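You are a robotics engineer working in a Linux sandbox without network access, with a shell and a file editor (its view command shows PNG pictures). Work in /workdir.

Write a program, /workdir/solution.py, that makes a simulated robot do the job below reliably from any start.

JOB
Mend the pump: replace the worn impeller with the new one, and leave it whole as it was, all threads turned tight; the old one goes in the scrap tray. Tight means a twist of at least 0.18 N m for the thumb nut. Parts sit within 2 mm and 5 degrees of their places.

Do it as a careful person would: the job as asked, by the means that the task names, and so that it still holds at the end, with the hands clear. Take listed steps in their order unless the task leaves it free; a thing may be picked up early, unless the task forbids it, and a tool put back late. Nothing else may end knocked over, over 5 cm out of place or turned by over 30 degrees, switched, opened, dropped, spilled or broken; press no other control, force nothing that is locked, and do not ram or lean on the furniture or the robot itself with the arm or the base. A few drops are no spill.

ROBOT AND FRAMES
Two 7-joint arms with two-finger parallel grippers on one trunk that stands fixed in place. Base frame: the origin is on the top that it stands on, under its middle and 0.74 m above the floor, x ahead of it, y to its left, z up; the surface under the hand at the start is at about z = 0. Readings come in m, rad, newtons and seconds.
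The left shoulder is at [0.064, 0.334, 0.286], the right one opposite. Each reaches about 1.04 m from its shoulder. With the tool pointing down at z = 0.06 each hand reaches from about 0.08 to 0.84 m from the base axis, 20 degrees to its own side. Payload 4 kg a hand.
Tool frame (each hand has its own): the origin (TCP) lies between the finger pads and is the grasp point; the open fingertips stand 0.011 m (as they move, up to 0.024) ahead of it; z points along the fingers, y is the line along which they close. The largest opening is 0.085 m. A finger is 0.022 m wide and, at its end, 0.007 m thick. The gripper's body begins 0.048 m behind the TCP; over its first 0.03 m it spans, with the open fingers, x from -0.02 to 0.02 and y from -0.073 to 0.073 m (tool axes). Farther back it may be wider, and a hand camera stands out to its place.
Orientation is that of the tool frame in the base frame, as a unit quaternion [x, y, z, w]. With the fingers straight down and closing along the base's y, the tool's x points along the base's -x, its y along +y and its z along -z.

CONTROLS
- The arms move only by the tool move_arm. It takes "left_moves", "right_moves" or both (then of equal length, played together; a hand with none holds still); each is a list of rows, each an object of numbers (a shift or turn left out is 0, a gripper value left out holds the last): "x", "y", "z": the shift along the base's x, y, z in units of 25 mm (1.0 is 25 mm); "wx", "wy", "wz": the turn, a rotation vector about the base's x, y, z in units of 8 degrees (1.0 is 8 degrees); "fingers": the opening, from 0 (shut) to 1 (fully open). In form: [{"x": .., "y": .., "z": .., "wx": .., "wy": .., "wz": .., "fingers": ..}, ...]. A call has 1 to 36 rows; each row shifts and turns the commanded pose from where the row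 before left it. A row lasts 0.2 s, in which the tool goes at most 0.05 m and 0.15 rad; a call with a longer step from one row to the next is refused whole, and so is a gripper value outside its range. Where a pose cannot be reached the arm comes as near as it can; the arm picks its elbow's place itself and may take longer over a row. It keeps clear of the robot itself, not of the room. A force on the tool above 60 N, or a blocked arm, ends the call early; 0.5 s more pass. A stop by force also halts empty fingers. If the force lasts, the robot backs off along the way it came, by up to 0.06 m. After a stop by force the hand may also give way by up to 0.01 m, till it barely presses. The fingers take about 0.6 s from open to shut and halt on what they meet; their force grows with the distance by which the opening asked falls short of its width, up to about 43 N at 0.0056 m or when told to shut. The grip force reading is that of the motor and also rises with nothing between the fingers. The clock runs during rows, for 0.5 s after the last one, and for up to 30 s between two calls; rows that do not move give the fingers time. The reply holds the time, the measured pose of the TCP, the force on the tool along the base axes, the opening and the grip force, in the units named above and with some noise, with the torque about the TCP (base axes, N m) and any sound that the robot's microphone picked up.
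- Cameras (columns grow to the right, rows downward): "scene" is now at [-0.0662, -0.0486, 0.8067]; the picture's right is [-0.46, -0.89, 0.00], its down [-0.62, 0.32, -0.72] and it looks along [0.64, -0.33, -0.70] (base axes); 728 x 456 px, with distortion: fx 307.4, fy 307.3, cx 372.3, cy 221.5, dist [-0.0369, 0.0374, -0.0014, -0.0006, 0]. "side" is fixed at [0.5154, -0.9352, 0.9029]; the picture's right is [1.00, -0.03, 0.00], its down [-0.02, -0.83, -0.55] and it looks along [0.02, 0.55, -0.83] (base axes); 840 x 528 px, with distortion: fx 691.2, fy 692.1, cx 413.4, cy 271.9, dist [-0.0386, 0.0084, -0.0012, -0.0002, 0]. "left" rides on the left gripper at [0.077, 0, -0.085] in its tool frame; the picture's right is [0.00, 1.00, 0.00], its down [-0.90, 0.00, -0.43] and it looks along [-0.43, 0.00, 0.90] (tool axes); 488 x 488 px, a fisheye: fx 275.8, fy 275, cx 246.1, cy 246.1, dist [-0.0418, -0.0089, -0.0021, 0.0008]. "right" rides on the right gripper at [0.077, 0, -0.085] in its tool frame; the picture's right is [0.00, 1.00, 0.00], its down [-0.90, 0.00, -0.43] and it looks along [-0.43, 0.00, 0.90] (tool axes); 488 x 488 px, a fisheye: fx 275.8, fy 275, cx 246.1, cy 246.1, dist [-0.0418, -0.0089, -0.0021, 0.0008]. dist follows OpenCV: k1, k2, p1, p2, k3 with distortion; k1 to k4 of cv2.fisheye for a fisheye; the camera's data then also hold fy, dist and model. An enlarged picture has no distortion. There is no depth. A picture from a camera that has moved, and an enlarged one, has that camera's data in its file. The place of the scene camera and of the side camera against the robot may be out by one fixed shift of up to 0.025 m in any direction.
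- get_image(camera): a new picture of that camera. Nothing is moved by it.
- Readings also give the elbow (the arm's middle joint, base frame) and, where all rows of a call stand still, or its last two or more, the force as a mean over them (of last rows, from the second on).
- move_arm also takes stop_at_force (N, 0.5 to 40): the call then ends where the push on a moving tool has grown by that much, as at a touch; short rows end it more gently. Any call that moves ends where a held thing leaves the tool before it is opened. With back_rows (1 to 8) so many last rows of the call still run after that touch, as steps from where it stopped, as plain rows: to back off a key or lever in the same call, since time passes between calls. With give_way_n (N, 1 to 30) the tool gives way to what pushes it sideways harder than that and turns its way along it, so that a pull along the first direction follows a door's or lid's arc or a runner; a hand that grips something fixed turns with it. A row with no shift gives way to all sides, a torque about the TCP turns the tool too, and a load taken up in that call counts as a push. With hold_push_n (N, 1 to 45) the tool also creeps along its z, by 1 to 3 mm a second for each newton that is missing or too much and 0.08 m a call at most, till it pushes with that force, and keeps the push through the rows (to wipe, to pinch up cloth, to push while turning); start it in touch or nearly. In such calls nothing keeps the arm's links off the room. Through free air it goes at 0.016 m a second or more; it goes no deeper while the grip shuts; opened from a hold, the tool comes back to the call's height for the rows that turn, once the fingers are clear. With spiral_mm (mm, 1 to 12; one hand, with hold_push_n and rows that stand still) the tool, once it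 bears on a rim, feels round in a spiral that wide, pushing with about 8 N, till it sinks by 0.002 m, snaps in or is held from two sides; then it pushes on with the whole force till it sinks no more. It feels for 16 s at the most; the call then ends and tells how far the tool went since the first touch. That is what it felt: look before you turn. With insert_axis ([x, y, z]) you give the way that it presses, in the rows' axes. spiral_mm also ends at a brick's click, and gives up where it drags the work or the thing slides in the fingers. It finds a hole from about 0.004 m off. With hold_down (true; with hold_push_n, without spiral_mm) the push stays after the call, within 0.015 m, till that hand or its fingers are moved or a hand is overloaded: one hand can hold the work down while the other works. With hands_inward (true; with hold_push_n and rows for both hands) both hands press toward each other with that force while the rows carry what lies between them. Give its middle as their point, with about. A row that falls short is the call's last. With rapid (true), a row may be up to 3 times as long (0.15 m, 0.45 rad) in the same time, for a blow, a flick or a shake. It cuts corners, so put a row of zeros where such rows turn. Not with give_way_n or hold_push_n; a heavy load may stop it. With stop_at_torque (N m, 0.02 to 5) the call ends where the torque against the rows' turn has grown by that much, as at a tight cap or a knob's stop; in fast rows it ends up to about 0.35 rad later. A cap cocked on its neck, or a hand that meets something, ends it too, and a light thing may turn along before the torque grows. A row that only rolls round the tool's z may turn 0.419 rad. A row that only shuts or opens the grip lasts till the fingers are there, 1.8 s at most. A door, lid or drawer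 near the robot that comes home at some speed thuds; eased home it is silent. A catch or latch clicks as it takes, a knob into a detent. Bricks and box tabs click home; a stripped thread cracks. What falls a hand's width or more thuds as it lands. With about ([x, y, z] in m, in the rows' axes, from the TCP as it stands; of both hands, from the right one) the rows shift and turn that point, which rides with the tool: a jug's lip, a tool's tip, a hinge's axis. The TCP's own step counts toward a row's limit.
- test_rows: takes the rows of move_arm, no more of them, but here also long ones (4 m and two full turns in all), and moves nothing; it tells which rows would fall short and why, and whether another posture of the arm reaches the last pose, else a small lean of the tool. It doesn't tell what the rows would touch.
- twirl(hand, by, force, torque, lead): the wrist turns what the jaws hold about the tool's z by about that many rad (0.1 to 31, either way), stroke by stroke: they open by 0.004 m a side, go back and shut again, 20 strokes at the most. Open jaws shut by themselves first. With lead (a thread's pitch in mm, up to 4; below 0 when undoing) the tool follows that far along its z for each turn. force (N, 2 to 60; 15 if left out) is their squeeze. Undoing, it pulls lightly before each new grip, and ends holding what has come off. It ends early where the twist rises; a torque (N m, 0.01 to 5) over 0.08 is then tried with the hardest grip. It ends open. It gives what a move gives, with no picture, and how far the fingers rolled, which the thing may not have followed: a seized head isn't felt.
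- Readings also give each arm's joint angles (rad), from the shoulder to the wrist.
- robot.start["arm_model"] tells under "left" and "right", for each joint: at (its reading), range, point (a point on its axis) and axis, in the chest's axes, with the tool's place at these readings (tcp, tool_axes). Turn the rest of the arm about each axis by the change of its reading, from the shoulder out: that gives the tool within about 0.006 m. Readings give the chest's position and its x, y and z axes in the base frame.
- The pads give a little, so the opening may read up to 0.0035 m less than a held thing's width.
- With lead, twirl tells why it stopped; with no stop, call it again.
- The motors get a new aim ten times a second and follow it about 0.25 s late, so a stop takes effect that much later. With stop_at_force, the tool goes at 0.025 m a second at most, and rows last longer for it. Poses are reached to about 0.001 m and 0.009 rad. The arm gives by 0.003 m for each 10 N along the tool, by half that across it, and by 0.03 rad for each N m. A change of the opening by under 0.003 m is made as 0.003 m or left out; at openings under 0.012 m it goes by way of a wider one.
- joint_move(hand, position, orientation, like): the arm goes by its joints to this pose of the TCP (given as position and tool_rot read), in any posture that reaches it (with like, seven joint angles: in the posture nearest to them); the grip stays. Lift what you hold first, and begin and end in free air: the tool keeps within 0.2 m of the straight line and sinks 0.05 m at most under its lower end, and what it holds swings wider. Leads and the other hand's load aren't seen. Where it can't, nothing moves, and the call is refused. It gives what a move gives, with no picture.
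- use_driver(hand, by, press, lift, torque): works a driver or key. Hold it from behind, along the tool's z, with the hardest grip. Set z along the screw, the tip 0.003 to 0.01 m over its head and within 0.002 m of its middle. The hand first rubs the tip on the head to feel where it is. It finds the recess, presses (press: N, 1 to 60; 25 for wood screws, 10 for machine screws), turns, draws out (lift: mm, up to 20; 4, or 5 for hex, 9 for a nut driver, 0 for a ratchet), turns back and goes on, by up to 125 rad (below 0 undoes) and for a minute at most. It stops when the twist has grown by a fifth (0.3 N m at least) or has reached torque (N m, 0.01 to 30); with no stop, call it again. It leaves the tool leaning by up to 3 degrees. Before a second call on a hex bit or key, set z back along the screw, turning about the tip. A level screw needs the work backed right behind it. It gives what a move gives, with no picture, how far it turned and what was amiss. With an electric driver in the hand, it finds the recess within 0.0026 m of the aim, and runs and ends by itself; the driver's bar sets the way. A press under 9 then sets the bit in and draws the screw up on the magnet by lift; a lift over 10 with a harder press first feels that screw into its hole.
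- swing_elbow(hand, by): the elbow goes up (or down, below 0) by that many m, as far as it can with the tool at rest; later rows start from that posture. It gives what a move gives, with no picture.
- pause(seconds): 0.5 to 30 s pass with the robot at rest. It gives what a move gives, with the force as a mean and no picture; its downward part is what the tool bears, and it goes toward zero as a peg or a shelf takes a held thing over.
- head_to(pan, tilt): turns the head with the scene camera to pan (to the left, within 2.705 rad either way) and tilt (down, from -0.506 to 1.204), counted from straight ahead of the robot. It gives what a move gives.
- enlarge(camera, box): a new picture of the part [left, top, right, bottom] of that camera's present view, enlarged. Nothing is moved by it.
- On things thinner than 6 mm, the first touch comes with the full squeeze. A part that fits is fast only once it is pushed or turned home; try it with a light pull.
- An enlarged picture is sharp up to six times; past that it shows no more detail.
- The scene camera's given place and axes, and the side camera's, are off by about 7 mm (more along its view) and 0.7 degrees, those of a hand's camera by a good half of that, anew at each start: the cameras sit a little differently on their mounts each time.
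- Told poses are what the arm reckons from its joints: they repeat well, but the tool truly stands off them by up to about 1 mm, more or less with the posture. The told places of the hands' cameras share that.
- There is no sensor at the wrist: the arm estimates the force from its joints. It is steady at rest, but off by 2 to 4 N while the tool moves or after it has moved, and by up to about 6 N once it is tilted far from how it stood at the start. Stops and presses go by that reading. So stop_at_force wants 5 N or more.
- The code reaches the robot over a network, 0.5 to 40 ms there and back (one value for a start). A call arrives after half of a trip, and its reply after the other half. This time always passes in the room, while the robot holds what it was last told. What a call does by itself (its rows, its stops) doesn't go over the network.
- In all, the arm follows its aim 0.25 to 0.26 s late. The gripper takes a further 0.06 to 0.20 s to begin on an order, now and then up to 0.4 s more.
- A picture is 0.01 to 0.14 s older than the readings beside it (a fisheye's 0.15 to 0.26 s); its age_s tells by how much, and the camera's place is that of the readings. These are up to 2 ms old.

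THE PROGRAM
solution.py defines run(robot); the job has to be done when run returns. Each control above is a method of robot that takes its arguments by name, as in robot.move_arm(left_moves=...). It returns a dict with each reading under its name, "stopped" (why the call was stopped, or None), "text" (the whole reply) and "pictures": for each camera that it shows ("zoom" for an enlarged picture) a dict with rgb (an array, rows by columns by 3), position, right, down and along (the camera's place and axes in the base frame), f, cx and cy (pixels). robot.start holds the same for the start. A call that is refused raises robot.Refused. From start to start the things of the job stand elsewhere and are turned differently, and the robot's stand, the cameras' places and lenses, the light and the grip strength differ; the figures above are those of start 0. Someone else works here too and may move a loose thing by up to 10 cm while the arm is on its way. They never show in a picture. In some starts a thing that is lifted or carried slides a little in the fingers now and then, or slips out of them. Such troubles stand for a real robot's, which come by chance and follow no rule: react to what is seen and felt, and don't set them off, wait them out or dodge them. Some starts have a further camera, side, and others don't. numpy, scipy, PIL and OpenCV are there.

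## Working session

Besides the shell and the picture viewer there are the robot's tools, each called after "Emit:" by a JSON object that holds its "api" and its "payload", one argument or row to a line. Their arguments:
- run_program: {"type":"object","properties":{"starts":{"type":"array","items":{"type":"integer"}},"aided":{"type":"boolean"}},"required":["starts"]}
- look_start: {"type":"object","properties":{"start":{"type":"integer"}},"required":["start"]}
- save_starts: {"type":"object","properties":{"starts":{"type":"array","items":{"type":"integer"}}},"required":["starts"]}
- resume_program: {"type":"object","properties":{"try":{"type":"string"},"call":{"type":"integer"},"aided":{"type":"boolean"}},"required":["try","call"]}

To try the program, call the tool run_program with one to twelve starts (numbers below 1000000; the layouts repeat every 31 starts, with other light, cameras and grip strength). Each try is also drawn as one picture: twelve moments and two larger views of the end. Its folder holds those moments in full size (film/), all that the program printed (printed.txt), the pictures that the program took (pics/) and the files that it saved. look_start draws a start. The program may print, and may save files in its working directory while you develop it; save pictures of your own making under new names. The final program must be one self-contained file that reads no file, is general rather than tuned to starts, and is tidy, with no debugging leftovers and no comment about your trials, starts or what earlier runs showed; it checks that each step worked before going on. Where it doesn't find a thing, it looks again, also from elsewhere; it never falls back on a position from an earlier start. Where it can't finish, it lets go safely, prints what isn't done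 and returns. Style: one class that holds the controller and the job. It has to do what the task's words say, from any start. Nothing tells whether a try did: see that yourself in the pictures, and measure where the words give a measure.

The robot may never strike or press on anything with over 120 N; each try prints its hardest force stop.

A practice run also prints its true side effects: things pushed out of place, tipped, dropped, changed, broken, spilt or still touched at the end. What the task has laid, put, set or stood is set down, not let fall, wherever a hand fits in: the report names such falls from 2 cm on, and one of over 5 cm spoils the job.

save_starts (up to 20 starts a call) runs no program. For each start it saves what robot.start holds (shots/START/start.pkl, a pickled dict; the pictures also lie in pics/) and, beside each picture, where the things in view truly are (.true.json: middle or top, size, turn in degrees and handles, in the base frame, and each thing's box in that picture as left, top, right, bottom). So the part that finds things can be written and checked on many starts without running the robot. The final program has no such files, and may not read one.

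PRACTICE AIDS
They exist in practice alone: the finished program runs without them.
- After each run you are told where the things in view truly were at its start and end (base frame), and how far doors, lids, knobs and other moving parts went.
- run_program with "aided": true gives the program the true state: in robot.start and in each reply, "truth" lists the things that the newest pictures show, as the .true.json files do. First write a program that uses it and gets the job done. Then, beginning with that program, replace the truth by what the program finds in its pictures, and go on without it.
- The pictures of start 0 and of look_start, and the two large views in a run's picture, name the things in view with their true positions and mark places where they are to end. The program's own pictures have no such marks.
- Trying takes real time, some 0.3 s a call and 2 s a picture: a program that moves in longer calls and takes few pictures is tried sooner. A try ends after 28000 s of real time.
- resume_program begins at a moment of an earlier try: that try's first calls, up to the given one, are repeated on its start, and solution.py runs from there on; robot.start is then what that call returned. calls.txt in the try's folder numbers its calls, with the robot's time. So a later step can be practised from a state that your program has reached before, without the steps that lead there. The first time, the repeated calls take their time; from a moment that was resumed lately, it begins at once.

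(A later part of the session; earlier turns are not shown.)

```bash
cd /workdir && cat drops.json && wc -l src/*.py && cat src/d_job.py
```

```text
{"per_step":1,"rate":0.0,"awkward":1,"parts":["nut","impeller"]}
  487 src/a_geom.py
  199 src/b_parts.py
   97 src/c_spy.py
  979 src/d_job.py
 1762 total


class PumpRepair:
    """Replaces the pump's impeller with one hand, going by that hand's camera and by touch.

    A hitch raises RuntimeError, a thing that has left the fingers InterruptedError, and one that is lost LookupError.
    """

    FOUND, SURE = 0.45, 0.72  # how well a model has to fit a picture to count, and to need no second guess

    def __init__(self, robot):
        self.robot, self.state = robot, robot.start
        self.hand = self.aim = self.yaw = None
        self.shoulder = self.wrist = self.upper_arm = self.forearm = self.winding = None
        self.lens = self.camera = self.ground = None
        self.mount, self.light = np.eye(4), np.ones(3)
        self.cells = self.free = self.foreign = None
        self.place, self.missed = {}, []
        self.held = self.in_hand = self.hold_width = self.hold_lean = None

    # ------------------------------------------------------------ the arm

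    def choose_hand(self, hand):
        self.hand = hand
        self.robot.hand = hand  # dev
        self.aim = self.tool()
        model = self.robot.start["arm_model"][hand]
        joints = np.array(model["point"])
        self.shoulder = joints[1] + self.state["chest position"]
        self.upper_arm, self.forearm = norm(joints[3] - joints[1]), norm(joints[5] - joints[3])
        self.wrist = -UP * norm(joints[5] - model["tcp"])
        self.winding = -np.sign(np.dot(model["tool_axes"][2], model["axis"][6]))
        self.lens = picture(self.robot.start["pictures"][hand])
        self.camera = inverse(self.tool(self.robot.start)) @ self.lens["told"]

    def reading(self, name):
        return np.array(self.state[f"{self.hand}_{name}"])

    def opening(self):
        return float(self.reading("gripper_width"))

    def tool(self, state=None):
        place, turned = ((state or self.state)[f"{self.hand}_{name}"] for name in ("position", "tool_rot"))
        return frame(place, Rotation.from_quat(turned).as_matrix())

    def log(self, *what):  # dev
        t = self.tool()  # dev
        heard = [x for x in self.state["text"].split("\n") if x.startswith("heard")]  # dev
        print(f"{self.state['t']:6.1f} #{self.robot.count}", *[np.round(np.array(w, float), 2).tolist() if isinstance(w, (np.ndarray, float, np.floating)) else w for w in what], "|", (t[:3, 3] / MM).round(1), "yaw %.0f" % np.degrees(heading(t)), "F", self.reading("ft_force"), "w", round(self.opening() / MM, 1), "j7", self.reading("joint angles")[6], "el", self.reading("elbow").round(2), *heard, (self.state["stopped"] or "")[:75], file=self.robot.out, flush=True)  # dev
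        if what[0].isupper() and what[0] not in ("PUMP", "ELBOW", "SLIP" * (self.robot.events[-1:] > [] and "DROP" in self.robot.events[-1])): self.robot.events.append(f"#{self.robot.count} " + " ".join(str(w) for w in what[:2] if isinstance(w, str)))  # dev

    def show(self, pose):  # dev
        p = inverse(self.place["pump"]) @ pose  # dev
        return f"[{(p[:3, 3] / MM).round(1)} tilt {np.degrees(tilt_of(p)):.1f} yaw {np.degrees(yaw_of(p)):.1f}]"  # dev

    def play(self, rows, **options):
        """Sends rows to the arm; returns why it was stopped, if it was."""
        self.state = self.robot.move_arm(**{f"{self.hand}_moves": rows}, **options)
        if self.state["stopped"] and not options or "heard" in self.state["text"]: self.log("   .")  # dev
        if self.state["stopped"]:
            self.aim = self.tool()
        self.check_hold()
        return self.state["stopped"]

    def check_hold(self):
        gone = "left the tool" in (self.state["stopped"] or "")
        if self.held and (gone or self.opening() < 0.6 * self.hold_width):
            name, self.held = self.held, None
            self.place[name] = self.tool() @ self.in_hand
            self.log("SLIP", name, self.show(self.place[name]))  # dev
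            raise InterruptedError(f"the {name} slips out of the fingers")

    def step(self, shift=(0, 0, 0), turning=(0, 0, 0), count=1, **options):
        """Shifts and turns the commanded pose in `count` equal rows."""
        shift, turning = np.array(shift, float) / count, np.array(turning, float) / count
        while count:
            rows = min(count, 36)
            count -= rows
            self.aim = frame(self.aim[:3, 3] + shift * rows, turn(turning * rows) @ self.aim[:3, :3])
            if self.play([row_of(shift, turning)] * rows, **options):
                break
        return self.state["stopped"]

    def rise(self, by, pace=0.02):
        return self.step(UP * by, count=int(abs(by) / pace) + 1)

    def back_off(self, by):
        """Draws the tool back along its own axis."""
        return self.step(-self.aim[:3, 2] * by, count=int(by / 0.02) + 1)

    def roll(self, by, pace=0.4):
        """Rolls the tool about its own axis, anticlockwise as seen from above."""
        return self.step(turning=-self.aim[:3, 2] * by, count=int(abs(by) / pace) + 1)

    def fingers(self, width):
        self.play([{"fingers": float(np.clip(width / 0.085, 0, 1))}])

    def rest(self):
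        self.state = self.robot.pause(seconds=0.5)
        self.check_hold()

    def twist(self, pose):
        """About how far the last joint is wound at a pose: 0 with the camera on the side away from the shoulder."""
        inward = self.shoulder - pose[:3, 3]
        return wrap(heading(pose) - np.arctan2(inward[1], inward[0]))

    def roll_between(self, start, target):
        """The roll that leads from one pose to another, the way round that the last joint allows."""
        upright = swing(start[:3, 2], target[:3, 2]) @ start[:3, :3]
        by = -turn_of(upright.T @ target[:3, :3])[2]
        wound = self.winding * self.reading("joint angles")[6]
        allowed = wrap(wound + self.twist(target) - self.twist(start)) - wound
        return 0.0 if abs(by) < 0.6 else allowed + wrap(by - allowed)

    def go(self, target, pace=0.03, **options):
        """Goes straight to a pose; a large roll comes first."""
        by = self.roll_between(self.aim, target)
        if by:
            self.roll(by)
        shift, turning = between(self.aim, target)
        return self.step(shift, turning, int(max(norm(shift) / pace, norm(turning) / 0.13)) + 1, **options)

    def arrive(self, target):
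        """Goes to a pose in free air and makes sure that the tool is there."""
        for _ in range(2):
            stopped = self.go(target, 0.02 if self.held else 0.035)
            shift, turning = between(self.tool(), target)
            if not stopped and norm(shift) < 3 * MM and norm(turning) < 0.03:
                return
            self.log("SHORT", shift / MM, turning)  # dev
            self.raise_elbow()
            self.aim = self.tool()
        raise RuntimeError("the arm does not get where it has to go")

    def raise_elbow(self):
        self.state = self.robot.swing_elbow(hand=self.hand, by=0.3)
        self.log("ELBOW")  # dev
        self.check_hold()

    def elbow_is_low(self):
        axis = unit(apply(self.aim, self.wrist) - self.shoulder)
        out, top = (unit(way - axis * (way @ axis)) for way in (self.reading("elbow") - self.shoulder, UP))
        return out @ top < 0.65

    def in_reach(self, pose, spare=0.0):
        """Whether a pose keeps the arm from being stretched or folded, and its shoulder and wrist from flipping."""
        out, upper, fore = apply(pose, self.wrist) - self.shoulder, self.upper_arm, self.forearm
        if not 0.35 * (upper + fore) + spare < norm(out) < 0.955 * (upper + fore) - spare:
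            return False
        steepest = np.arcsin(unit(out)[2]) - np.arccos((out @ out + fore ** 2 - upper ** 2) / (2 * norm(out) * fore))
        slope = np.arctan2(pose[2, 2], pose[:2, 2] @ unit(out[:2]))
        return slope < steepest - 0.1 and norm(out - UP * upper) > fore + 0.045

    def leaning(self, pose, about=None):
        """The pose, leant about a point (or its own place) by as little as brings it well within reach."""
        about = pose[:3, 3] if about is None else about
        axis = unit(np.cross(about - self.shoulder, UP))
        poses = [frame(about, turn(axis * angle)) @ shifted(pose, -about)
                 for angle in np.radians(sorted(range(-30, 46, 3), key=abs))]
        return next(filter(self.in_reach, poses), pose)

    def way_over(self, target):
        """The poses that lead up and across, above everything on the table, to the spot over a target."""
        shift, turning = between(self.aim, target)
        if norm(shift[:2]) < 0.012 and norm(turning) < 0.3:
            return []
        points = gripper_points(0.0)
        if self.held:
            points = np.vstack([points, apply(self.in_hand, corners(PARTS[self.held]["solids"]))])
        hang = max(-(spun(points, angle) @ pose[2, :3]).min()
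                   for pose in (self.aim, target) for angle in range(0, 360, 45))
        top = max(apply(pose, corners(solids))[:, 2].max() for solids, pose in self.bodies(self.held))
        height = max(top + hang + 0.028, self.place["pump"][2, 3] + 0.175)
        return [self.leaning(shifted(pose, UP * max(0, height - pose[2, 3]))) for pose in (self.aim, target)]

    def travel(self, target):
        for pose in self.way_over(target):
            self.arrive(pose)
            if not self.held and self.elbow_is_low():
                self.raise_elbow()
        self.arrive(target)

    def can_travel(self, target):
        """Whether the arm's joints allow the way to a pose, with some roll to spare there."""
        rows, pose = [], self.aim
        for goal in (*self.way_over(target), target):
            by = self.roll_between(pose, goal)
            rows += [row_of(np.zeros(3), -pose[:3, 2] * by / 3)] * 3
            rows.append(row_of(*between(pose @ level((0, 0, 0), -by), goal)))
            pose = goal
        rows += [row_of(np.zeros(3), target[:3, 2] * by) for by in (0.4, -0.8)]
        text = self.robot.test_rows(**{f"{self.hand}_moves": rows})["text"]  # dev
        self.log("test", np.degrees([heading(target), np.arcsin(target[2, 0])]), text[:150])  # dev
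        return "short" not in self.robot.test_rows(**{f"{self.hand}_moves": rows})["text"]

    # ------------------------------------------------------------ looking

    def look(self, point=None, span=None):
        """A picture of the hand's camera: all of its view, or enlarged to `span` either side of a point."""
        self.rest()
        if point is None:
            data = self.robot.get_image(camera=self.hand)["pictures"][self.hand]
        else:
            lens = dict(self.lens, pose=self.tool() @ self.camera @ self.mount)
            size = len(lens["rgb"]) - 1
            half = int(np.clip(span / pixel_size(lens, point), size / 12, size / 3))
            u, v = np.clip(project(lens, point)[0], half, size - half).astype(int).tolist()
            box = [u - half, v - half, u + half, v + half]
            data = self.robot.enlarge(camera=self.hand, box=box)["pictures"]["zoom"]
        return picture(data, self.mount, [(gripper_solids(self.opening()), self.tool())], self.light)

    def look_at(self, name, pose):
        return self.look(middle_of(name, pose), 1.25 * PARTS[name]["radius"] + 0.012)

    def bodies(self, *but):
        """The solids and poses of the known things."""
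        known = dict(self.place, **({self.held: self.tool() @ self.in_hand} if self.held else {}))
        return [(PARTS[name]["solids"], pose) for name, pose in known.items() if name not in but]

    def match(self, name, pose, pic, sigma, **options):
        """Fits a thing to a picture; returns how well it fits, from 0 to 1, and its pose."""
        solids, others = PARTS[name]["solids"], self.bodies(name)
        share, pose = best(fit(solids, pose @ level((0, 0, 0), spin), [pic], sigma, self.ground, others, **options)
                           for spin in PARTS[name]["spins"])
        sunk = lowest(solids, pose) < self.place["pump"][2, 3] - 4 * MM
        return 0.0 if sunk else share * (1 + likeness(solids, pose, pic, self.ground, others)) / 2, pose

    def match_lying(self, name, pose, pic, propped=False):
        rock = 0.25 if propped else 0.004 if tilt_of(pose) < 0.1 else 0.1
        sink = 15 * MM if propped else MM / 2 if pose[2, 3] < 0.07 else 3 * MM
        sigma = [8 * MM, 8 * MM, sink, rock, rock, 0.15]
        merit, pose = self.match(name, pose, pic, sigma, reach=7 * MM)
        return (merit, pose) if merit > self.SURE else self.match(name, pose, pic, sigma, reach=7 * MM)

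    def floor_at(self, points, name):
        """The heights at which a thing would come to lie at these points: on the table or on a known thing."""
        return np.fmax(heights_of(self.bodies(name), np.reshape(points, (1, -1, 3)))[0], self.place["pump"][2, 3])

    def landings(self, name, pose, pic):
        """The poses along a picture's line of sight through a pose in which the thing lies on something."""
        ray, points = pic["pose"][:3, 3] - middle_of(name, pose), apply(pose, corners(PARTS[name]["solids"]))
        shifts = np.outer(self.place["pump"][2, 3] + np.arange(0, 0.13, 2 * MM) - points[:, 2].min(), ray / ray[2])
        gaps = distance((points + shifts[:, None]).reshape(-1, 3), self.bodies(name)).reshape(len(shifts), -1)
        free = (gaps > -0.7 * MM).all(1)
        return [shifted(pose, shift) for shift in shifts[free & ~np.r_[False, free[:-1]]]] or [pose]

    def hits(self, name, pic, near, radius, ways=("upright",)):
        """Where a picture may show a thing that lies in one of these ways, best first; `near` is on its floor."""
        kind = PARTS[name]
        rests = [shifted(rest, UP * near[2]) for way in ways for rest in kind[way]]
        found = search(kind["solids"], rests, evidence(kind["solids"], pic, self.ground, self.bodies(name)),
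                       near, radius, by_shape, 0.15)
        return [hit for hit in found if hit[0] > 0.3 and self.on_table(name, hit[1])]

    def on_table(self, name, pose):
        """Whether a pose lies on the open table rather than on the leaflet, the wall or the floor."""
        ring = middle_of(name, pose) + MM * drum((PARTS[name]["radius"] / MM + 20, 0))
        return self.foreign[self.cell_of(ring)].mean() < 0.5

    def sight(self, name, pose):
        """Measures a thing that should lie near this pose; tells whether it is there."""
        pic = self.look_at(name, pose)
        foot = np.r_[middle_of(name, pose)[:2], lowest(PARTS[name]["solids"], pose)]
        fits = [self.match_lying(name, pose, pic)]
        if fits[0][0] < self.SURE or tilt_of(pose) > 0.2:
            fits += [self.match_lying(name, guess, pic) for _, hit in self.hits(name, pic, foot, 0, ON_THE_FLAT)[:8]
                     for guess in self.landings(name, hit, pic)]
        merit, pose = best(fits)
        if merit < self.SURE and name != "tray":
< truncated lines 277-664 >
...(spot + UP * up, 0), 0.01) for up in (0.03, 0.19)):
                    continue
                for yaw in list(untried):
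                    poses = self.holding_at(spot, yaw, lean), pointing_down(spot + UP * 0.04, yaw, again)
                    if all(self.in_reach(pose, margin) and self.clearance(room, pose, self.hold_width) > margin
                           for pose in poses):
                        if self.can_travel(poses[0]):
                            return spot, yaw
                        untried.remove(yaw)
        raise RuntimeError(f"there is no room to set the {self.held} down")

    def park(self):
        """Sets the held thing down on the table."""
        name = self.held
        for _ in range(5):
            spot, yaw = self.parking_spot()
            self.travel(shifted(self.holding_at(spot, yaw, self.parking_leans()[0]), UP * 0.09))
            known = self.sight_held()
            bare, shown = self.bare_table(self.look())
            under = np.linalg.norm(self.cells - spot, axis=2) < PARTS[name]["radius"] + 0.01
            self.log("under", (under & shown).sum(), (under & shown & ~bare).sum())  # dev
            if (under & shown & ~bare).sum() > 12:
                self.free &= ~(under & shown & ~bare)
                continue
            target = self.holding_at(spot, yaw, self.parking_leans()[0])
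            self.arrive(shifted(target, UP * (0.02 if known else 0.06)))
            if self.touch_down(target, 0.01) < 0.012 or not known:
                self.let_go()
                self.back_off(0.045)
                if not self.sight(name, settled(name, self.place[name], spot[2])):
                    self.find(name, spot)
                return
            self.free &= ~under
            self.rise(0.03)
        raise RuntimeError(f"the {name} could not be set down")

    def recover(self, name):
        """Finds a thing that has slipped out of the fingers: straight below them, or else anywhere."""
        last, seat = self.place[name], self.seat(name)
        self.fingers(self.hold_width + 0.011)
        self.rise(0.03)
        floor = seat[2, 3] if self.seated(name) else self.floor_at(middle_of(name, last), name)[0]
        if not self.sight(name, settled(name, last, floor)):
            self.find(name, last[:3, 3])
        self.sight_neighbours(name)

    def bring_to_seat(self, drop, bears, yaw):
        """Threads the held thing on from `drop` above its seat, till it bears at about `bears` above it.

        yaw gives the tool's yaw for the seat's pose. Returns that pose as it was measured.
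        """
        name = self.held
        for attempt in range(9):
            self.travel(shifted(self.holding_at(self.seat(name)[:3, 3], yaw(self.seat(name))), UP * (drop + 0.025)))
            seat = self.sight_seat(name)
            if not self.sight_held() or self.in_hand[2, 2] > -0.97:
                self.log("REGRIP", name)  # dev
                self.park()
                self.take(name)
                continue
            aside = spun(np.array([0.8 * MM, 0, 0]), 144 * attempt) * (attempt > 1)
            target = self.holding_at(seat[:3, 3] + aside + UP * bears, yaw(seat))
            aim = self.line_up(target, drop - bears + 3 * MM)
            self.log("before", (self.tool() - target)[:3, 3] / MM, (aim - target)[:2, 3] / MM)  # dev
            self.robot.target = target  # dev
            if self.touch_down(aim) < 3 * MM:
                return seat
            self.log("NOT ON", name)  # dev
            self.rise(0.012)
        raise RuntimeError(f"the {name} does not go onto its seat")

    # ------------------------------------------------------------ turning the nuts

    def stroke_start(self, seat, way, height):
        """The tool's pose on a nut that stands this far above its seat, for half turns `way` round."""
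        middle = apply(seat, UP * (PARTS[NUTS[0]]["grip"] + max(height - 1.5 * MM, 0)))
        return pointing_down(middle, self.yaw + (self.winding - way) * np.pi / 2)

    def reach_for_nut(self, name, way):
        """Puts the open fingers just over a nut on its stud; returns its seat as measured from there."""
        self.travel(shifted(self.stroke_start(self.seat(name), way, 0), UP * 0.04))
        self.fingers(0.036)
        return self.sight_seat(name)

    def sight_nut(self, name, seat):
        """Measures a nut on its stud; returns how far it stands above its seat and how its lobes are turned."""
        for _ in range(3):
            if self.sight_seated(name, seat):
                return (self.place[name] - seat)[2, 3], yaw_of(self.place[name])
            self.roll(LOBE * self.winding)
        raise InterruptedError(f"the {name} does not show on its stud")

    def comes_off(self):
        """Pulls lightly at what the fingers hold and tells whether it follows."""
        before = self.tool()[2, 3]
        self.rise(4 * MM)
        self.log("pull", (self.tool()[2, 3] - before) / MM)  # dev
        if self.tool()[2, 3] - before > 2 * MM:
            return True
        self.rise(-4 * MM)
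        return False

    def undo_nut(self, name):
        """Turns a nut off its stud, half a turn at a time, and lifts it off."""
        seat, height = self.reach_for_nut(name, 1), max(self.above_seat(name), 0)
        if not any(self.grip(name, self.stroke_start(seat, 1, height), PARTS[name]["width"]) for _ in range(3)):
            raise RuntimeError(f"the {name} could not be gripped")
        for _ in range(30):
            self.rise(PITCH / 2)
            self.roll(np.pi)
            height = min(height + PITCH / 2, THREAD)
            self.in_hand = inverse(self.aim) @ shifted(seat, UP * height)
            if height > 0.8 * THREAD and self.comes_off():
                self.rise(0.02, 0.005)
                return
            self.let_go()
            self.go(self.stroke_start(seat, 1, height))
            self.fingers(0)
            self.held = name
        self.let_go()
        raise RuntimeError(f"the {name} does not come off")

    def run_down(self, name, seat, height):
        """Turns a nut down from this height with a light grip, which rides over the lobes once it is snug."""
        for left in np.arange(height, -PITCH / 2 - 1e-6, -PITCH / 2)[:13]:
            self.go(self.stroke_start(seat, -1, left))
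            self.fingers(0.022)
            self.log("light", left / MM)  # dev
            if self.opening() < 0.0232:
                self.log("GONE", name)  # dev
                raise InterruptedError(f"the {name} does not stay on its stud")
            self.rise(-PITCH)
            self.roll(-np.pi)
            self.fingers(0.036)

    # ------------------------------------------------------------ the steps of the job

    def remove_nut(self, name):
        if self.seated(name):
            self.undo_nut(name)
            self.park()

    def remove_housing(self, name):
        if norm((self.place[name] - self.seat(name))[:2, 3]) < 0.13:
            self.take(name, upright=False)
            self.park()

    def scrap(self, name):
        """Pulls the worn impeller off and sets it down in the tray."""
        for _ in range(7):
            if not self.held and self.in_tray(name):
                return
            if not self.held:
                self.take(name, upright=False)
            tray = self.place["tray"]
            nearest = np.clip(apply(inverse(tray), self.shoulder), [-0.022, -0.008, 0.004], [0.022, 0.008, 0.004])
            spot, room = apply(tray, nearest), self.room("tray")
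            poses = [self.leaning(self.holding_at(spot, self.yaw + self.winding * angle, 0.0), spot)
                     for angle in np.radians([0, 30, -30, 60, 90, 120, 150, 180])]
            target = max(poses, key=lambda pose: min(self.clearance(room, pose, self.hold_width), 0.02))
            self.travel(self.leaning(shifted(target, UP * 0.07)))
            if not self.sight("tray", tray):
                self.find("tray", tray[:3, 3])
                continue
            before = self.in_hand
            if not self.sight_held():
                self.park()
            elif (norm(apply(self.place["tray"], nearest) - spot) < 6 * MM
                  and norm(between(before, self.in_hand)[0]) < 5 * MM):
                self.arrive(shifted(target, UP * 0.03))
                if self.touch_down(target, 0.01) > 0.014:
                    self.rise(0.05)
                    continue
                self.let_go()
                self.back_off(0.06)
                if not self.sight(name, settled(name, self.place[name], spot[2])):
                    self.find(name, spot)
        raise RuntimeError(f"the {name} could not be laid in the tray")

    def fit_impeller(self, name):
        """Sets the new impeller on the shaft and presses it till it snaps home."""
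        for _ in range(3):
            self.take(name)
            seat = self.bring_to_seat(0.014, MM, lambda seat: self.yaw)
            base, snapped = self.reading("ft_force")[2], False
            while not snapped and self.reading("ft_force")[2] - base < 48 and (self.tool() - self.aim)[2, 3] < 0.035:
                self.rise(-2 * MM)
                self.log("press")  # dev
                snapped = "snap" in self.state["text"]
            self.rise((self.tool() - self.aim)[2, 3] - 2 * MM)
            self.let_go()
            self.rise(0.045)
            if not self.sight_seated(name, level(seat[:3, 3], yaw_of(self.place[name]))):
                raise InterruptedError(f"the {name} does not show on the shaft")
            if self.above_seat(name) < (1.5 * MM if snapped else 0.3 * MM):
                return
            self.log("NOT HOME", name)  # dev
        raise RuntimeError(f"the {name} does not snap onto the shaft")

    def fit_housing(self, name):
        """Slides the housing down its two studs, with the outlet where it was."""
        for _ in range(3):
            self.take(name)
            seat = self.bring_to_seat(0.048, 0, lambda seat: yaw_of(seat) - yaw_of(frame(axes=DOWN) @ self.in_hand))
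            self.rise(-5 * MM)
            self.rise(4 * MM)
            self.let_go()
            self.rise(0.045)
            if not self.sight(name, seat):
                self.find(name, seat[:3, 3])
            shift, turning = between(self.place[name], self.seat(name))
            if norm(shift[:2]) < 2.5 * MM and abs(shift[2]) < 2.5 * MM and norm(turning) < 0.06:
                self.place[name] = self.seat(name)
                return
            self.log("NOT HOME", name)  # dev
        raise RuntimeError(f"the {name} does not sit right")

    def fit_nut(self, name):
        """Starts a nut on its stud and runs it down till it is snug."""
        for _ in range(3):
            if self.seated(name):
                seat = self.reach_for_nut(name, -1)
            else:
                self.take(name)
                seat = self.bring_to_seat(0.014, THREAD, lambda seat: self.yaw)
                self.let_go()
            height = THREAD
            for _ in range(2):
                self.run_down(name, seat, height)
                height = self.sight_nut(name, seat)[0]
                if height < 1.5 * MM:
                    self.rise(0.04)
                    return
                self.log("HIGH", name)  # dev
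            self.rise(0.04)
            self.remove_nut(name)
        raise RuntimeError(f"the {name} does not run down its thread")

    def tighten(self, name):
        """Turns a nut on with the hardest grip till it stays behind the fingers, which takes some 0.4 N m."""
        if not self.seated(name):
            self.fit_nut(name)
        seat = self.reach_for_nut(name, -1)
        for _ in range(12):
            self.go(self.stroke_start(seat, -1, 0), 0.005)
            lobes = self.sight_nut(name, seat)[1]
            self.roll(-((heading(self.aim) - lobes) % LOBE))
            self.fingers(0)
            self.roll(-0.75 * LOBE, 0.05)
            self.fingers(0.036)
            followed = (lobes - self.sight_nut(name, seat)[1] + LOBE / 8) % LOBE - LOBE / 8
            self.log("followed", np.degrees(followed))  # dev
            if followed < LOBE / 2:
                self.rise(0.04)
                return
            if followed > 0.66 * LOBE:
                self.run_down(name, seat, -PITCH / 4)
        raise RuntimeError(f"the {name} does not get tight")

    # ------------------------------------------------------------ the job

    def persist(self, step, name):
        """Does a step; fetches the part again when it slips out of the fingers, and begins afresh after a hitch."""
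        trouble = None
        for _ in range(6):
            try:
                if isinstance(trouble, InterruptedError):
                    self.recover(name)
                elif trouble:
                    self.put_aside()
                return step(name)
            except InterruptedError as slip:
                trouble = slip
            except RuntimeError as hitch:
                self.log("HITCH", str(hitch))  # dev
                trouble = hitch
        raise RuntimeError(trouble)

    def put_aside(self):
        """Lifts the hand and sets down what it still holds."""
        self.rise(0.03)
        if self.held:
            self.sight_held()
            self.park()

    def withdraw(self):
        """Lets go of everything and takes the hand clear."""
        with suppress(RuntimeError, InterruptedError, LookupError, ValueError, self.robot.Refused):
            self.put_aside()
        with suppress(InterruptedError, self.robot.Refused):
            if self.held:
                self.touch_down(self.aim, self.aim[2, 3] - self.place["pump"][2, 3])
                self.let_go()
        with suppress(self.robot.Refused):
            self.rise(0.07)

    def work(self):
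        steps = [*(("take off", self.remove_nut, nut) for nut in NUTS),
                 ("take off", self.remove_housing, "housing"),
                 ("scrap", self.scrap, "worn impeller"),
                 ("fit", self.fit_impeller, "new impeller"),
                 ("put back", self.fit_housing, "housing"),
                 *(("screw on", self.fit_nut, nut) for nut in NUTS),
                 *(("tighten", self.tighten, nut) for nut in NUTS)]
        try:
            del steps[:self.robot.restore(self)]  # dev
            if not self.place:  # dev
                self.survey()  # dev
            #final: self.survey()
            while steps:
                self.robot.keep(self, 10 - len(steps))  # dev
                self.persist(*steps[0][1:])
                del steps[0]
        except (RuntimeError, LookupError, ValueError, self.robot.Refused) as trouble:
            print(f"Stopped: {trouble}. Not done: " + ", ".join(f"{verb} the {name}" for verb, _, name in steps))
            print(traceback.format_exc(), file=self.robot.out, flush=True)  # dev
        self.withdraw()


def run(robot):
    robot = Spy(robot)  # dev
    PumpRepair(robot).work()
    robot.save()  # dev
```

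```bash
cd /workdir && sed -n 275,480p src/d_job.py
```

```text
        self.robot.note(name, pic, PARTS[name]["solids"], (pose, merit), self.ground, self.bodies(name))  # dev
        self.log("sight", name, self.show(pose), merit, np.array([f[0] for f in fits]))  # dev
        found = merit > self.FOUND + 0.15 * (tilt_of(pose) > 0.2)
        if found:
            self.place[name] = pose
        return found

    def find(self, name, near):
        """Searches for a loose thing, about a point first and then all round the pump."""
        self.log("FIND", name)  # dev
        pump = self.place["pump"]
        self.place[name] = level(np.r_[near[:2], pump[2, 3]])
        around = apply(pump, [(0, -0.05, 0), (-0.2, -0.02, 0), (0.15, -0.05, 0)])
        for index, spot in enumerate([self.place[name][:3, 3]] * 2 + list(around) * 2):
            above = pointing_down(spot + UP * 0.27, self.yaw + self.winding * (index % 4) * 1.1)
            with suppress(RuntimeError):
                self.travel(self.leaning(above))
            if not self.held:
                self.fingers(0.085)
            pic = self.look()
            for _, pose in apart(self.hits(name, pic, spot, 0.3, ON_THE_FLAT), 0.04)[:3]:
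                self.log("find", name, _, self.show(pose))  # dev
                if self.sight(name, self.landings(name, pose, pic)[-1]):
                    return
        raise LookupError(f"the {name} is not to be found")

    def sight_neighbours(self, name):
        """Measures the loose things round this one anew, since they may have been pushed."""
        for other, pose in list(self.place.items()):
            if other != name and not self.seated(other) and norm((pose - self.place[name])[:3, 3]) < 0.11:
                self.sight(other, pose)

    def sight_held(self):
        """Measures how the held thing sits between the fingers; tells whether it shows there."""
        name = self.held
        pic = self.look_at(name, self.tool() @ self.in_hand)
        tool, sigma = self.tool(), np.array([3 * MM, MM, 2 * MM, 0.01, 0.08, 0.08])
        axes = tool[:3, :3] @ turn([0, np.arctan2(*self.in_hand[[0, 2], 2]), 0])
        merit, pose = self.match(name, tool @ self.in_hand, pic, sigma, axes=axes)
        if merit < 0.55:
            pads = UP * (finger_reach(self.hold_width) - 8 * MM)
            slid = [tool @ frame(pads + np.array([x, 0, z]) * MM, turn([0, angle, 0])) @ shifted(self.in_hand, -pads)
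                    for x, z, angle in product((-5, 5), (-5, 5), (-0.4, 0, 0.4))]
            merit, pose = best([(merit, pose)] + [self.match(name, guess, pic, 2 * sigma, axes=axes, reach=7 * MM)
                                                  for guess in slid])
            self.log("SLID", name)  # dev
        self.robot.note(name, pic, PARTS[name]["solids"], (pose, merit), self.ground, self.bodies(name))  # dev
        before = self.in_hand  # dev
        if merit > self.FOUND:
            self.in_hand = inverse(tool) @ pose
        self.log("held", name, before[:3, 3] / MM, "->", self.in_hand[:3, 3] / MM, np.degrees(self.in_hand[:2, 2]), merit)  # dev
        return merit > self.FOUND

    def sight_seat(self, name):
        """Measures a part's seat from where the hand is now, which takes out the arm's own small errors there."""
        pump = self.place["pump"]
        names = [other for other in ("pump", "housing") if other in self.place and self.seated(other)]
        solids = joined([(PARTS[other]["solids"], PARTS[other]["seat"]) for other in names])
        pic = self.look(self.seat(name)[:3, 3], 0.075)
        share, pose = fit(solids, pump, [pic], [MM, MM, 1e-5, 1e-5, 1e-5, 0.005], self.ground, self.bodies(*names),
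                          reach=2 * MM)
        self.robot.note("pump", pic, solids, (pose, share), self.ground, self.bodies(*names))  # dev
        self.log("seat", self.show(pose @ PARTS[name]["seat"]), share)  # dev
        return (pose if share > self.FOUND else pump) @ PARTS[name]["seat"]

    def sight_seated(self, name, guess):
        """Measures a part that should be on its seat; tells whether it shows there."""
        pic = self.look_at(name, guess)
        merit, pose = self.match(name, guess, pic, [MM, MM, 3 * MM, 0.02, 0.02, 0.15])
        self.robot.note(name, pic, PARTS[name]["solids"], (pose, merit), self.ground, self.bodies(name))  # dev
        self.log("seated", name, self.show(pose), merit)  # dev
        if merit > self.FOUND:
            self.place[name] = pose
        return merit > self.FOUND

    def seat(self, name):
        return self.place["pump"] @ PARTS[name]["seat"]

    def above_seat(self, name):
        return (self.place[name] - self.seat(name))[2, 3]

    def seated(self, name):
        """Whether a part is at its seat, or above it on its stud or shaft."""
        return norm((self.place[name] - self.seat(name))[:2, 3]) < 5 * MM and self.above_seat(name) > -0.01

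    def in_tray(self, name):
        return (np.abs(middle_of(name, inverse(self.place["tray"]) @ self.place[name])) < [0.05, 0.035, 0.026]).all()

    # ------------------------------------------------------------ getting to know the work place

    def spot_pump(self):
        """Finds the pump roughly in the hands' pictures and takes the hand on whose side it stands."""
        for attempt in range(4):
            found = []
            for hand in ("right", "left"):
                self.choose_hand(hand)
                if attempt:
                    self.arrive(pointing_down(self.aim[:3, 3] + UP * 0.03, heading(self.aim) + np.pi / 2))
                pic = self.look()
                hits = search(WHOLE, PARTS["pump"]["upright"], pic, self.aim[:3, 3], 0.3 + 0.1 * attempt, by_colour)
                for score, pose in apart(hits, 0.1)[:2]:
                    colours, shown = colours_at(pic, grid(pose[:3, 3], 0.005, 26), [(WHOLE, pose)])
                    ground = np.median(colours[shown], 0)
                    share, pose = fit(WHOLE, pose, [pic], [0.02, 0.02, 1e-5, 1e-5, 1e-5, 0.2], ground, reach=15 * MM)
                    across = pose[1, 3] * np.sign(self.shoulder[1]) < -0.05
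                    found.append((score + share - across, hand, pose, pic, ground))
            merit, hand, pose, pic, ground = best(found)
            if merit > 0.6:
                self.choose_hand(hand)
                self.light = light_on(pic, WHOLE, pose)
                self.ground = ground / self.light
                self.place["pump"] = pose
                self.log("spot", np.array([f[0] for f in found]))  # dev
                return dict(pic, rgb=(pic["rgb"] / self.light).astype(np.float32))
        raise LookupError("the pump is not to be found")

    def stow_other_hand(self):
        """Draws the idle hand toward its shoulder, out of the working arm's way."""
        working = self.hand
        self.choose_hand("left" if working == "right" else "right")
        self.go(shifted(self.aim, 0.18 * unit((self.shoulder - self.aim[:3, 3]) * [1, 1, 0])))
        self.choose_hand(working)

    def measure_pump(self):
        """Measures the pump and the camera's mount from four sides; returns the wide pictures taken there."""
        pump = self.place["pump"]
        self.arrive(frame(np.r_[pump[:2, 3], self.aim[2, 3]], self.aim[:3, :3]))
        for height in (0.23, 0.26, 0.21):
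            self.yaw, self.mount, near, wide = yaw_of(pump) + np.pi / 2 * self.winding, np.eye(4), [], []
            for angle, aside in ((-40, 0.05), (40, -0.06), (120, 0.06), (195, -0.05)):
                view = pointing_down(apply(pump, UP * height), self.yaw + self.winding * np.radians(angle))
                self.arrive(view @ frame([-0.015, aside, 0]))
                near.append(self.look(apply(pump, UP * 0.08), 0.1))
                wide.append(self.look())
                self.log("view")  # dev
            for reach in (20 * MM, 10 * MM, 5 * MM):
                share, pump = fit(WHOLE, pump, near, [0.02, 0.02, 1e-4, 1e-5, 1e-5, 0.1], self.ground, reach=reach,
                                  mount=self.mount)
            self.log("PUMP", pump[:3, 3] / MM, np.degrees(yaw_of(pump)), share, self.mount[:3, 3] / MM, np.degrees(turn_of(self.mount[:3, :3])))  # dev
            if share > 0.55:
                self.place["pump"], self.yaw = pump, yaw_of(pump) + np.pi / 2 * self.winding
                return wide
        raise RuntimeError("the pump does not look as it should from near by")

    def survey(self):
        """Finds the things of the job and maps the table."""
        wide = [self.spot_pump()]
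        self.stow_other_hand()
        wide += self.measure_pump()
        pump = self.place["pump"]
        self.place.update({name: self.seat(name) for name in ("housing", "worn impeller", *NUTS)})
        for pic in wide:
            pic["pose"] = pic["told"] @ self.mount
        self.map_table(wide)
        for name in ("tray", "new impeller"):
            hits = [hit for pic in wide for hit in self.hits(name, pic, pump[:3, 3], 0.3) if hit[0] > 0.5]
            if hits:
                self.place[name] = best(hits)[1]
                self.log("hit", name, best(hits)[0], self.show(self.place[name]))  # dev
            else:
                self.find(name, pump[:3, 3])
        self.map_table(wide)
        self.robot.map(self)  # dev

    def map_table(self, pics):
        self.cells = grid(self.place["pump"][:3, 3], CELL, 125)
        bare, shown = np.any([self.bare_table(pic) for pic in pics], 0)
        beyond = gaps_to(np.isfinite(heights_of(self.bodies(), self.cells))) > 0.15
        self.free, self.foreign = bare, (shown | beyond) & ~bare

    def bare_table(self, pic):
        """The cells of the map where a picture shows the bare table, and all those that it shows."""
        colours, shown = colours_at(pic, self.cells, self.bodies())
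        shown = gaps_to(~shown) > 2.5 * CELL
        off = tones(colours) - tones(self.ground)
        return shown & (np.linalg.norm(off[..., 1:], axis=2) < 0.13) & (np.abs(off[..., 0] + 0.1) < 0.4), shown

    def room(self, *but):
        """For heights a centimetre apart, the distance of each cell from what stands higher than that.

        Unknown things are taken to rise steeply from their outline, as the leaning leaflet does.
        """
        heights = np.nan_to_num(heights_of(self.bodies(self.held, *but), self.cells) - self.cells[..., 2])
        heights = np.maximum(heights, np.minimum(2.2 * gaps_to(~self.foreign), 0.28))
        return np.array([np.minimum(gaps_to(heights > 0.01 * layer + MM), 1) for layer in range(30)])

    def cell_of(self, points):
        index = np.round((points - self.cells[0, 0])[..., :2] / CELL).astype(int)
        return tuple(np.moveaxis(np.clip(index, 0, len(self.cells) - 1), -1, 0))

    def clearance(self, room, pose, width):
        """How far the gripper, open or shut on this width, stays from everything at this pose and just behind it."""
        points = np.vstack([gripper_points(round(width + play, 3)) for play in (0, 0.014)])
        points = apply(pose, np.vstack([points, points - UP * 0.02, points - UP * 0.04]))
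        layer = np.clip((points[:, 2] - self.cells[0, 0, 2] - 2 * MM) / 0.01, 0, len(room) - 1).astype(int)
        return room[(layer, *self.cell_of(points))].min()

    # ------------------------------------------------------------ picking up and setting down

    def has_missed(self, grasp):
        """Whether a grip much like this one has just failed."""
        return any(norm(shift) < 0.015 and norm(turning) < 0.3
                   for shift, turning in (between(grasp, failed) for failed in self.missed))

    def straight_grasp(self, name):
        """The tool's pose for taking an upright thing from above, turned to where the gripper has room; or None."""
```

```bash
cd /workdir && sed -n 480,680p src/d_job.py
```

```text
        """The tool's pose for taking an upright thing from above, turned to where the gripper has room; or None."""
        pose, kind, room = self.place[name], PARTS[name], self.room(name)
        own = yaw_of(pose) + np.pi / 2 * self.winding if name == "housing" else self.yaw
        grasps = [pointing_down(apply(pose, UP * kind["grip"]), own + self.winding * angle)
                  for angle in np.radians(sorted(range(-45, 315, 15), key=abs))]
        gaps = np.array([self.clearance(room, grasp, kind["width"]) * (not self.has_missed(grasp)) for grasp in grasps])
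        index = 0 if self.seated(name) else np.argmax(np.minimum(gaps, 0.02) - 2e-4 * np.arange(len(gaps)))
        self.log("grasp", name, index, gaps[index] / MM)  # dev
        roomy = gaps[index] > 5 * MM or self.seated(name)
        return grasps[index] if roomy and tilt_of(pose) < 0.2 and self.in_reach(grasps[index]) else None

    def leaning_grasp(self, name):
        """The pose, width and play for gripping a thing that lies tipped or cramped, a tight fit last; or None."""
        room, bare_room = self.room(name), self.room(*self.place)
        options = [(grasp, width) for grasp, width in leaning_grasps(name, self.place[name])
                   if self.in_reach(grasp) and not self.has_missed(grasp)]
        own, every = (np.vstack([apply(pose, skin(solids)) for solids, pose in bodies])
                      for bodies in ([(PARTS[name]["solids"], self.place[name])], self.bodies()))
        for space, margin, points, play in ((room, 0.012, own, 0.012), (room, 3 * MM, own, 0.012),
                                            (bare_room, 3 * MM, every, 6 * MM)):
            for grasp, width in options:
                way_in = [grasp @ frame(-UP * back) for back in (0, 0.01, 0.02, 0.035)]
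                if (self.clearance(space, grasp, width) > margin
                        and distance(apply(grasp, gripper_points(width + play)), self.bodies(name)).min() > 0
                        and all(distance(points, [(gripper_solids(width + 3 * MM), pose)]).min() > 0 for pose in way_in)
                        and self.can_travel(grasp)):
                    self.log("LEANING", name, width, np.degrees(np.arcsin(grasp[2, 0])), margin / MM, len(points))  # dev
                    return grasp, width, play
        return None

    def drag_clear(self, name):
        """Sets the shut fingertips on top of a thing that cannot be gripped and draws it toward the open."""
        points = apply(self.place[name], corners(PARTS[name]["solids"]))
        top = points[points[:, 2] > points[:, 2].max() - MM].mean(0)
        room = self.room(name)[int((points[:, 2].min() - self.cells[0, 0, 2]) / 0.01 + 0.9)]
        way = max((spun(np.array([0.016, 0, 0]), angle) for angle in range(0, 360, 15)),
                  key=lambda way: np.minimum(room[self.cell_of(points + way)], 0.03).mean())
        poses = [pointing_down(top + UP * finger_reach(0), self.yaw + self.winding * angle)
                 for angle in np.radians(sorted(range(-45, 315, 15), key=abs))]
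        gap, pose = best((min(distance(apply(pose, gripper_points(0.0)), self.bodies(name)).min(), 4 * MM,
                              self.clearance(self.room(*self.place), pose, 0.0)), pose) for pose in poses)
        self.log("DRAG", name, way / MM, gap / MM, top / MM)  # dev
        if gap <= 0 or not self.in_reach(pose):
            raise RuntimeError(f"the {name} lies where the fingers cannot get at it")
        self.fingers(0)
        self.travel(shifted(pose, UP * 0.02))
        self.touch_down(pose)
        self.rise(-1.5 * MM)
        self.log("on top")  # dev
        self.step(way, count=8, stop_at_force=10)
        self.log("dragged")  # dev
        self.rise(0.02, 0.005)

    def take(self, name, upright=True):
        """Looks where a thing is now, grips it and lifts it a little.

        If it is wanted upright and lies tipped or cramped, it is first stood up in the open.
        """
        self.missed = []
        for _ in range(16):
            before, grasp = self.place[name], self.straight_grasp(name)
            above = pointing_down(middle_of(name, before) + UP * (PARTS[name]["radius"] + 0.12), self.yaw)
            self.travel(self.leaning(above) if grasp is None else shifted(grasp, UP * 0.045))
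            self.fingers(0.085 if grasp is None else PARTS[name]["width"] + 0.014)
            if not self.sight(name, before):
                self.find(name, before[:3, 3])
                continue
            shift, seated = (self.place[name] - before)[:3, 3], self.seated(name)
            if norm(shift) > 0.01:
                continue
            if grasp is not None and tilt_of(self.place[name]) < 0.2:
                if self.grip(name, shifted(grasp, shift), PARTS[name]["width"]):
                    return self.draw_off() if seated else self.rise(0.02)
                continue
            self.sight_neighbours(name)
            leaning = self.leaning_grasp(name)
            if leaning is None:
                self.drag_clear(name)
            elif self.grip(name, *leaning):
                self.rise(0.02)
                if not upright:
                    return None
                self.park()
        raise RuntimeError(f"the {name} could not be picked up")

    def grip(self, name, grasp, width, play=0.012):
        """Comes in on a thing and shuts on it; backs off unless just that thing is between the fingers."""
        back = finger_reach(width) - lowest(PARTS[name]["solids"], inverse(grasp) @ self.place[name]) + 8 * MM
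        self.travel(grasp @ frame(-UP * back))
        self.fingers(width + play)
        for _ in range(2):
            self.go(grasp, 0.005, stop_at_force=7)
            if norm(self.tool()[:3, 3] - grasp[:3, 3]) < 2.5 * MM:
                self.fingers(0)
                self.log("grip", name)  # dev
                if -3.5 * MM < self.opening() - width < 1.5 * MM:
                    self.held, self.hold_width, self.hold_lean = name, width, np.arcsin(grasp[2, 0])
                    self.in_hand = squared(name, inverse(self.tool()) @ self.place.pop(name))
                    return True
                self.fingers(width + play)
                break
        self.log("MISSED", name)  # dev
        self.missed.append(grasp)
        self.back_off(back)
        return False

    def draw_off(self):
        """Draws the held thing straight up off its seat, pulling harder bit by bit while it sits tight."""
        start = self.tool()[2, 3]
        for _ in range(14):
            self.rise(2 * MM)
            self.log("pull")  # dev
            if self.tool()[2, 3] - start > 6 * MM:
                self.rise(0.05 if self.held == "housing" else 0.02, 0.005)
                return
        name = self.held
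        self.rise(start - self.aim[2, 3])
        self.let_go()
        raise RuntimeError(f"the {name} does not come off")

    def let_go(self):
        name, self.held = self.held, None
        self.place[name] = self.tool() @ self.in_hand
        self.fingers(self.hold_width + 0.011)

    def holding_at(self, place, yaw, lean=None):
        """The tool's pose, at about this yaw, that has the held thing rest on a place: upright, or with this lean."""
        tool = pointing_down((0, 0, 0), yaw, lean or 0.0)
        if lean is None:
            tool = frame(axes=swing(tool[:3, :3] @ self.in_hand[:3, 2], UP) @ tool[:3, :3])
        thing = tool @ self.in_hand
        return shifted(tool, place - np.r_[middle_of(self.held, thing)[:2], lowest(PARTS[self.held]["solids"], thing)])

    def touch_down(self, target, depth=5 * MM):
        """Lowers the held thing till it bears; returns how far above the target that is."""
        for _ in range(2):
            self.go(shifted(target, -UP * depth), 0.002, stop_at_force=5)
            shift = (self.tool() - target)[:3, 3]
            self.log("touch", (self.tool() - self.robot.__dict__.get("target", target))[:3, 3] / MM)  # dev
            if shift[2] < 2.5 * MM:
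                break
        self.robot.__dict__.pop("target", 0)  # dev
        return shift[2]

    def line_up(self, target, height):
        """Comes down to a height over a target; returns the pose to aim at that makes up for the arm's sideways lag."""
        aim = target
        for above in height + np.array([6, 4, 2, 0]) * MM:
            self.arrive(shifted(aim, UP * above))
            aim = shifted(aim, (target - self.tool())[:3, 3] * [0.7, 0.7, 0])
        return aim

    def parking_leans(self):
        """The tool's leans for setting the held thing down and for taking it up again.

        It is stood up as far as the wrist allows; if that takes a better grip, it is laid down as it lay.
        """
        lean, rest = righting(self.in_hand[:3, 2])
        if rest < 0.75:
            return lean if rest else None, 0.0
        again = LEANS[0] if lean > 0 else LEANS[-1]
        return self.hold_lean if rest - abs(again - self.hold_lean) < 0.75 else lean, again

    def parking_spot(self):
        """A bare spot near by and a yaw, with room for the held thing and the gripper, away from the table's edges."""
        room, radius = self.room(), PARTS[self.held]["radius"]
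        spare, inland = ((gaps - radius)[::3, ::3].ravel()
                         for gaps in (np.minimum(room[0], gaps_to(~self.free)), gaps_to(self.foreign)))
        spots = self.cells[::3, ::3].reshape(-1, 3)
        merit = (np.minimum(spare, 0.045) + 0.6 * np.minimum(inland, 0.1)
                 - 0.1 * np.linalg.norm((spots - self.aim[:3, 3])[:, :2], axis=1))
        yaws = sorted(self.yaw + self.winding * np.radians(range(-30, 330, 30)),
                      key=lambda yaw: abs(self.roll_between(self.aim, pointing_down(self.aim[:3, 3], yaw))))
        lean, lean_again = self.parking_leans()
        for again, margin in ((lean_again, 0.02), (0, 0.02), (0, 7 * MM)):
            untried = list(yaws)
            for spot in spots[[index for index in np.argsort(-merit) if spare[index] > 0.005]]:
                if not all(self.in_reach(pointing_down(spot + UP * up, 0), 0.01) for up in (0.03, 0.19)):
                    continue
                for yaw in list(untried):
                    poses = self.holding_at(spot, yaw, lean), pointing_down(spot + UP * 0.04, yaw, again)
                    if all(self.in_reach(pose, margin) and self.clearance(room, pose, self.hold_width) > margin
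                           for pose in poses):
                        if self.can_travel(poses[0]):
                            return spot, yaw
                        untried.remove(yaw)
        raise RuntimeError(f"there is no room to set the {self.held} down")

    def park(self):
        """Sets the held thing down on the table."""
        name = self.held
        for _ in range(5):
            spot, yaw = self.parking_spot()
            self.travel(shifted(self.holding_at(spot, yaw, self.parking_leans()[0]), UP * 0.09))
            known = self.sight_held()
            bare, shown = self.bare_table(self.look())
            under = np.linalg.norm(self.cells - spot, axis=2) < PARTS[name]["radius"] + 0.01
            self.log("under", (under & shown).sum(), (under & shown & ~bare).sum())  # dev
            if (under & shown & ~bare).sum() > 12:
                self.free &= ~(under & shown & ~bare)
                continue
```

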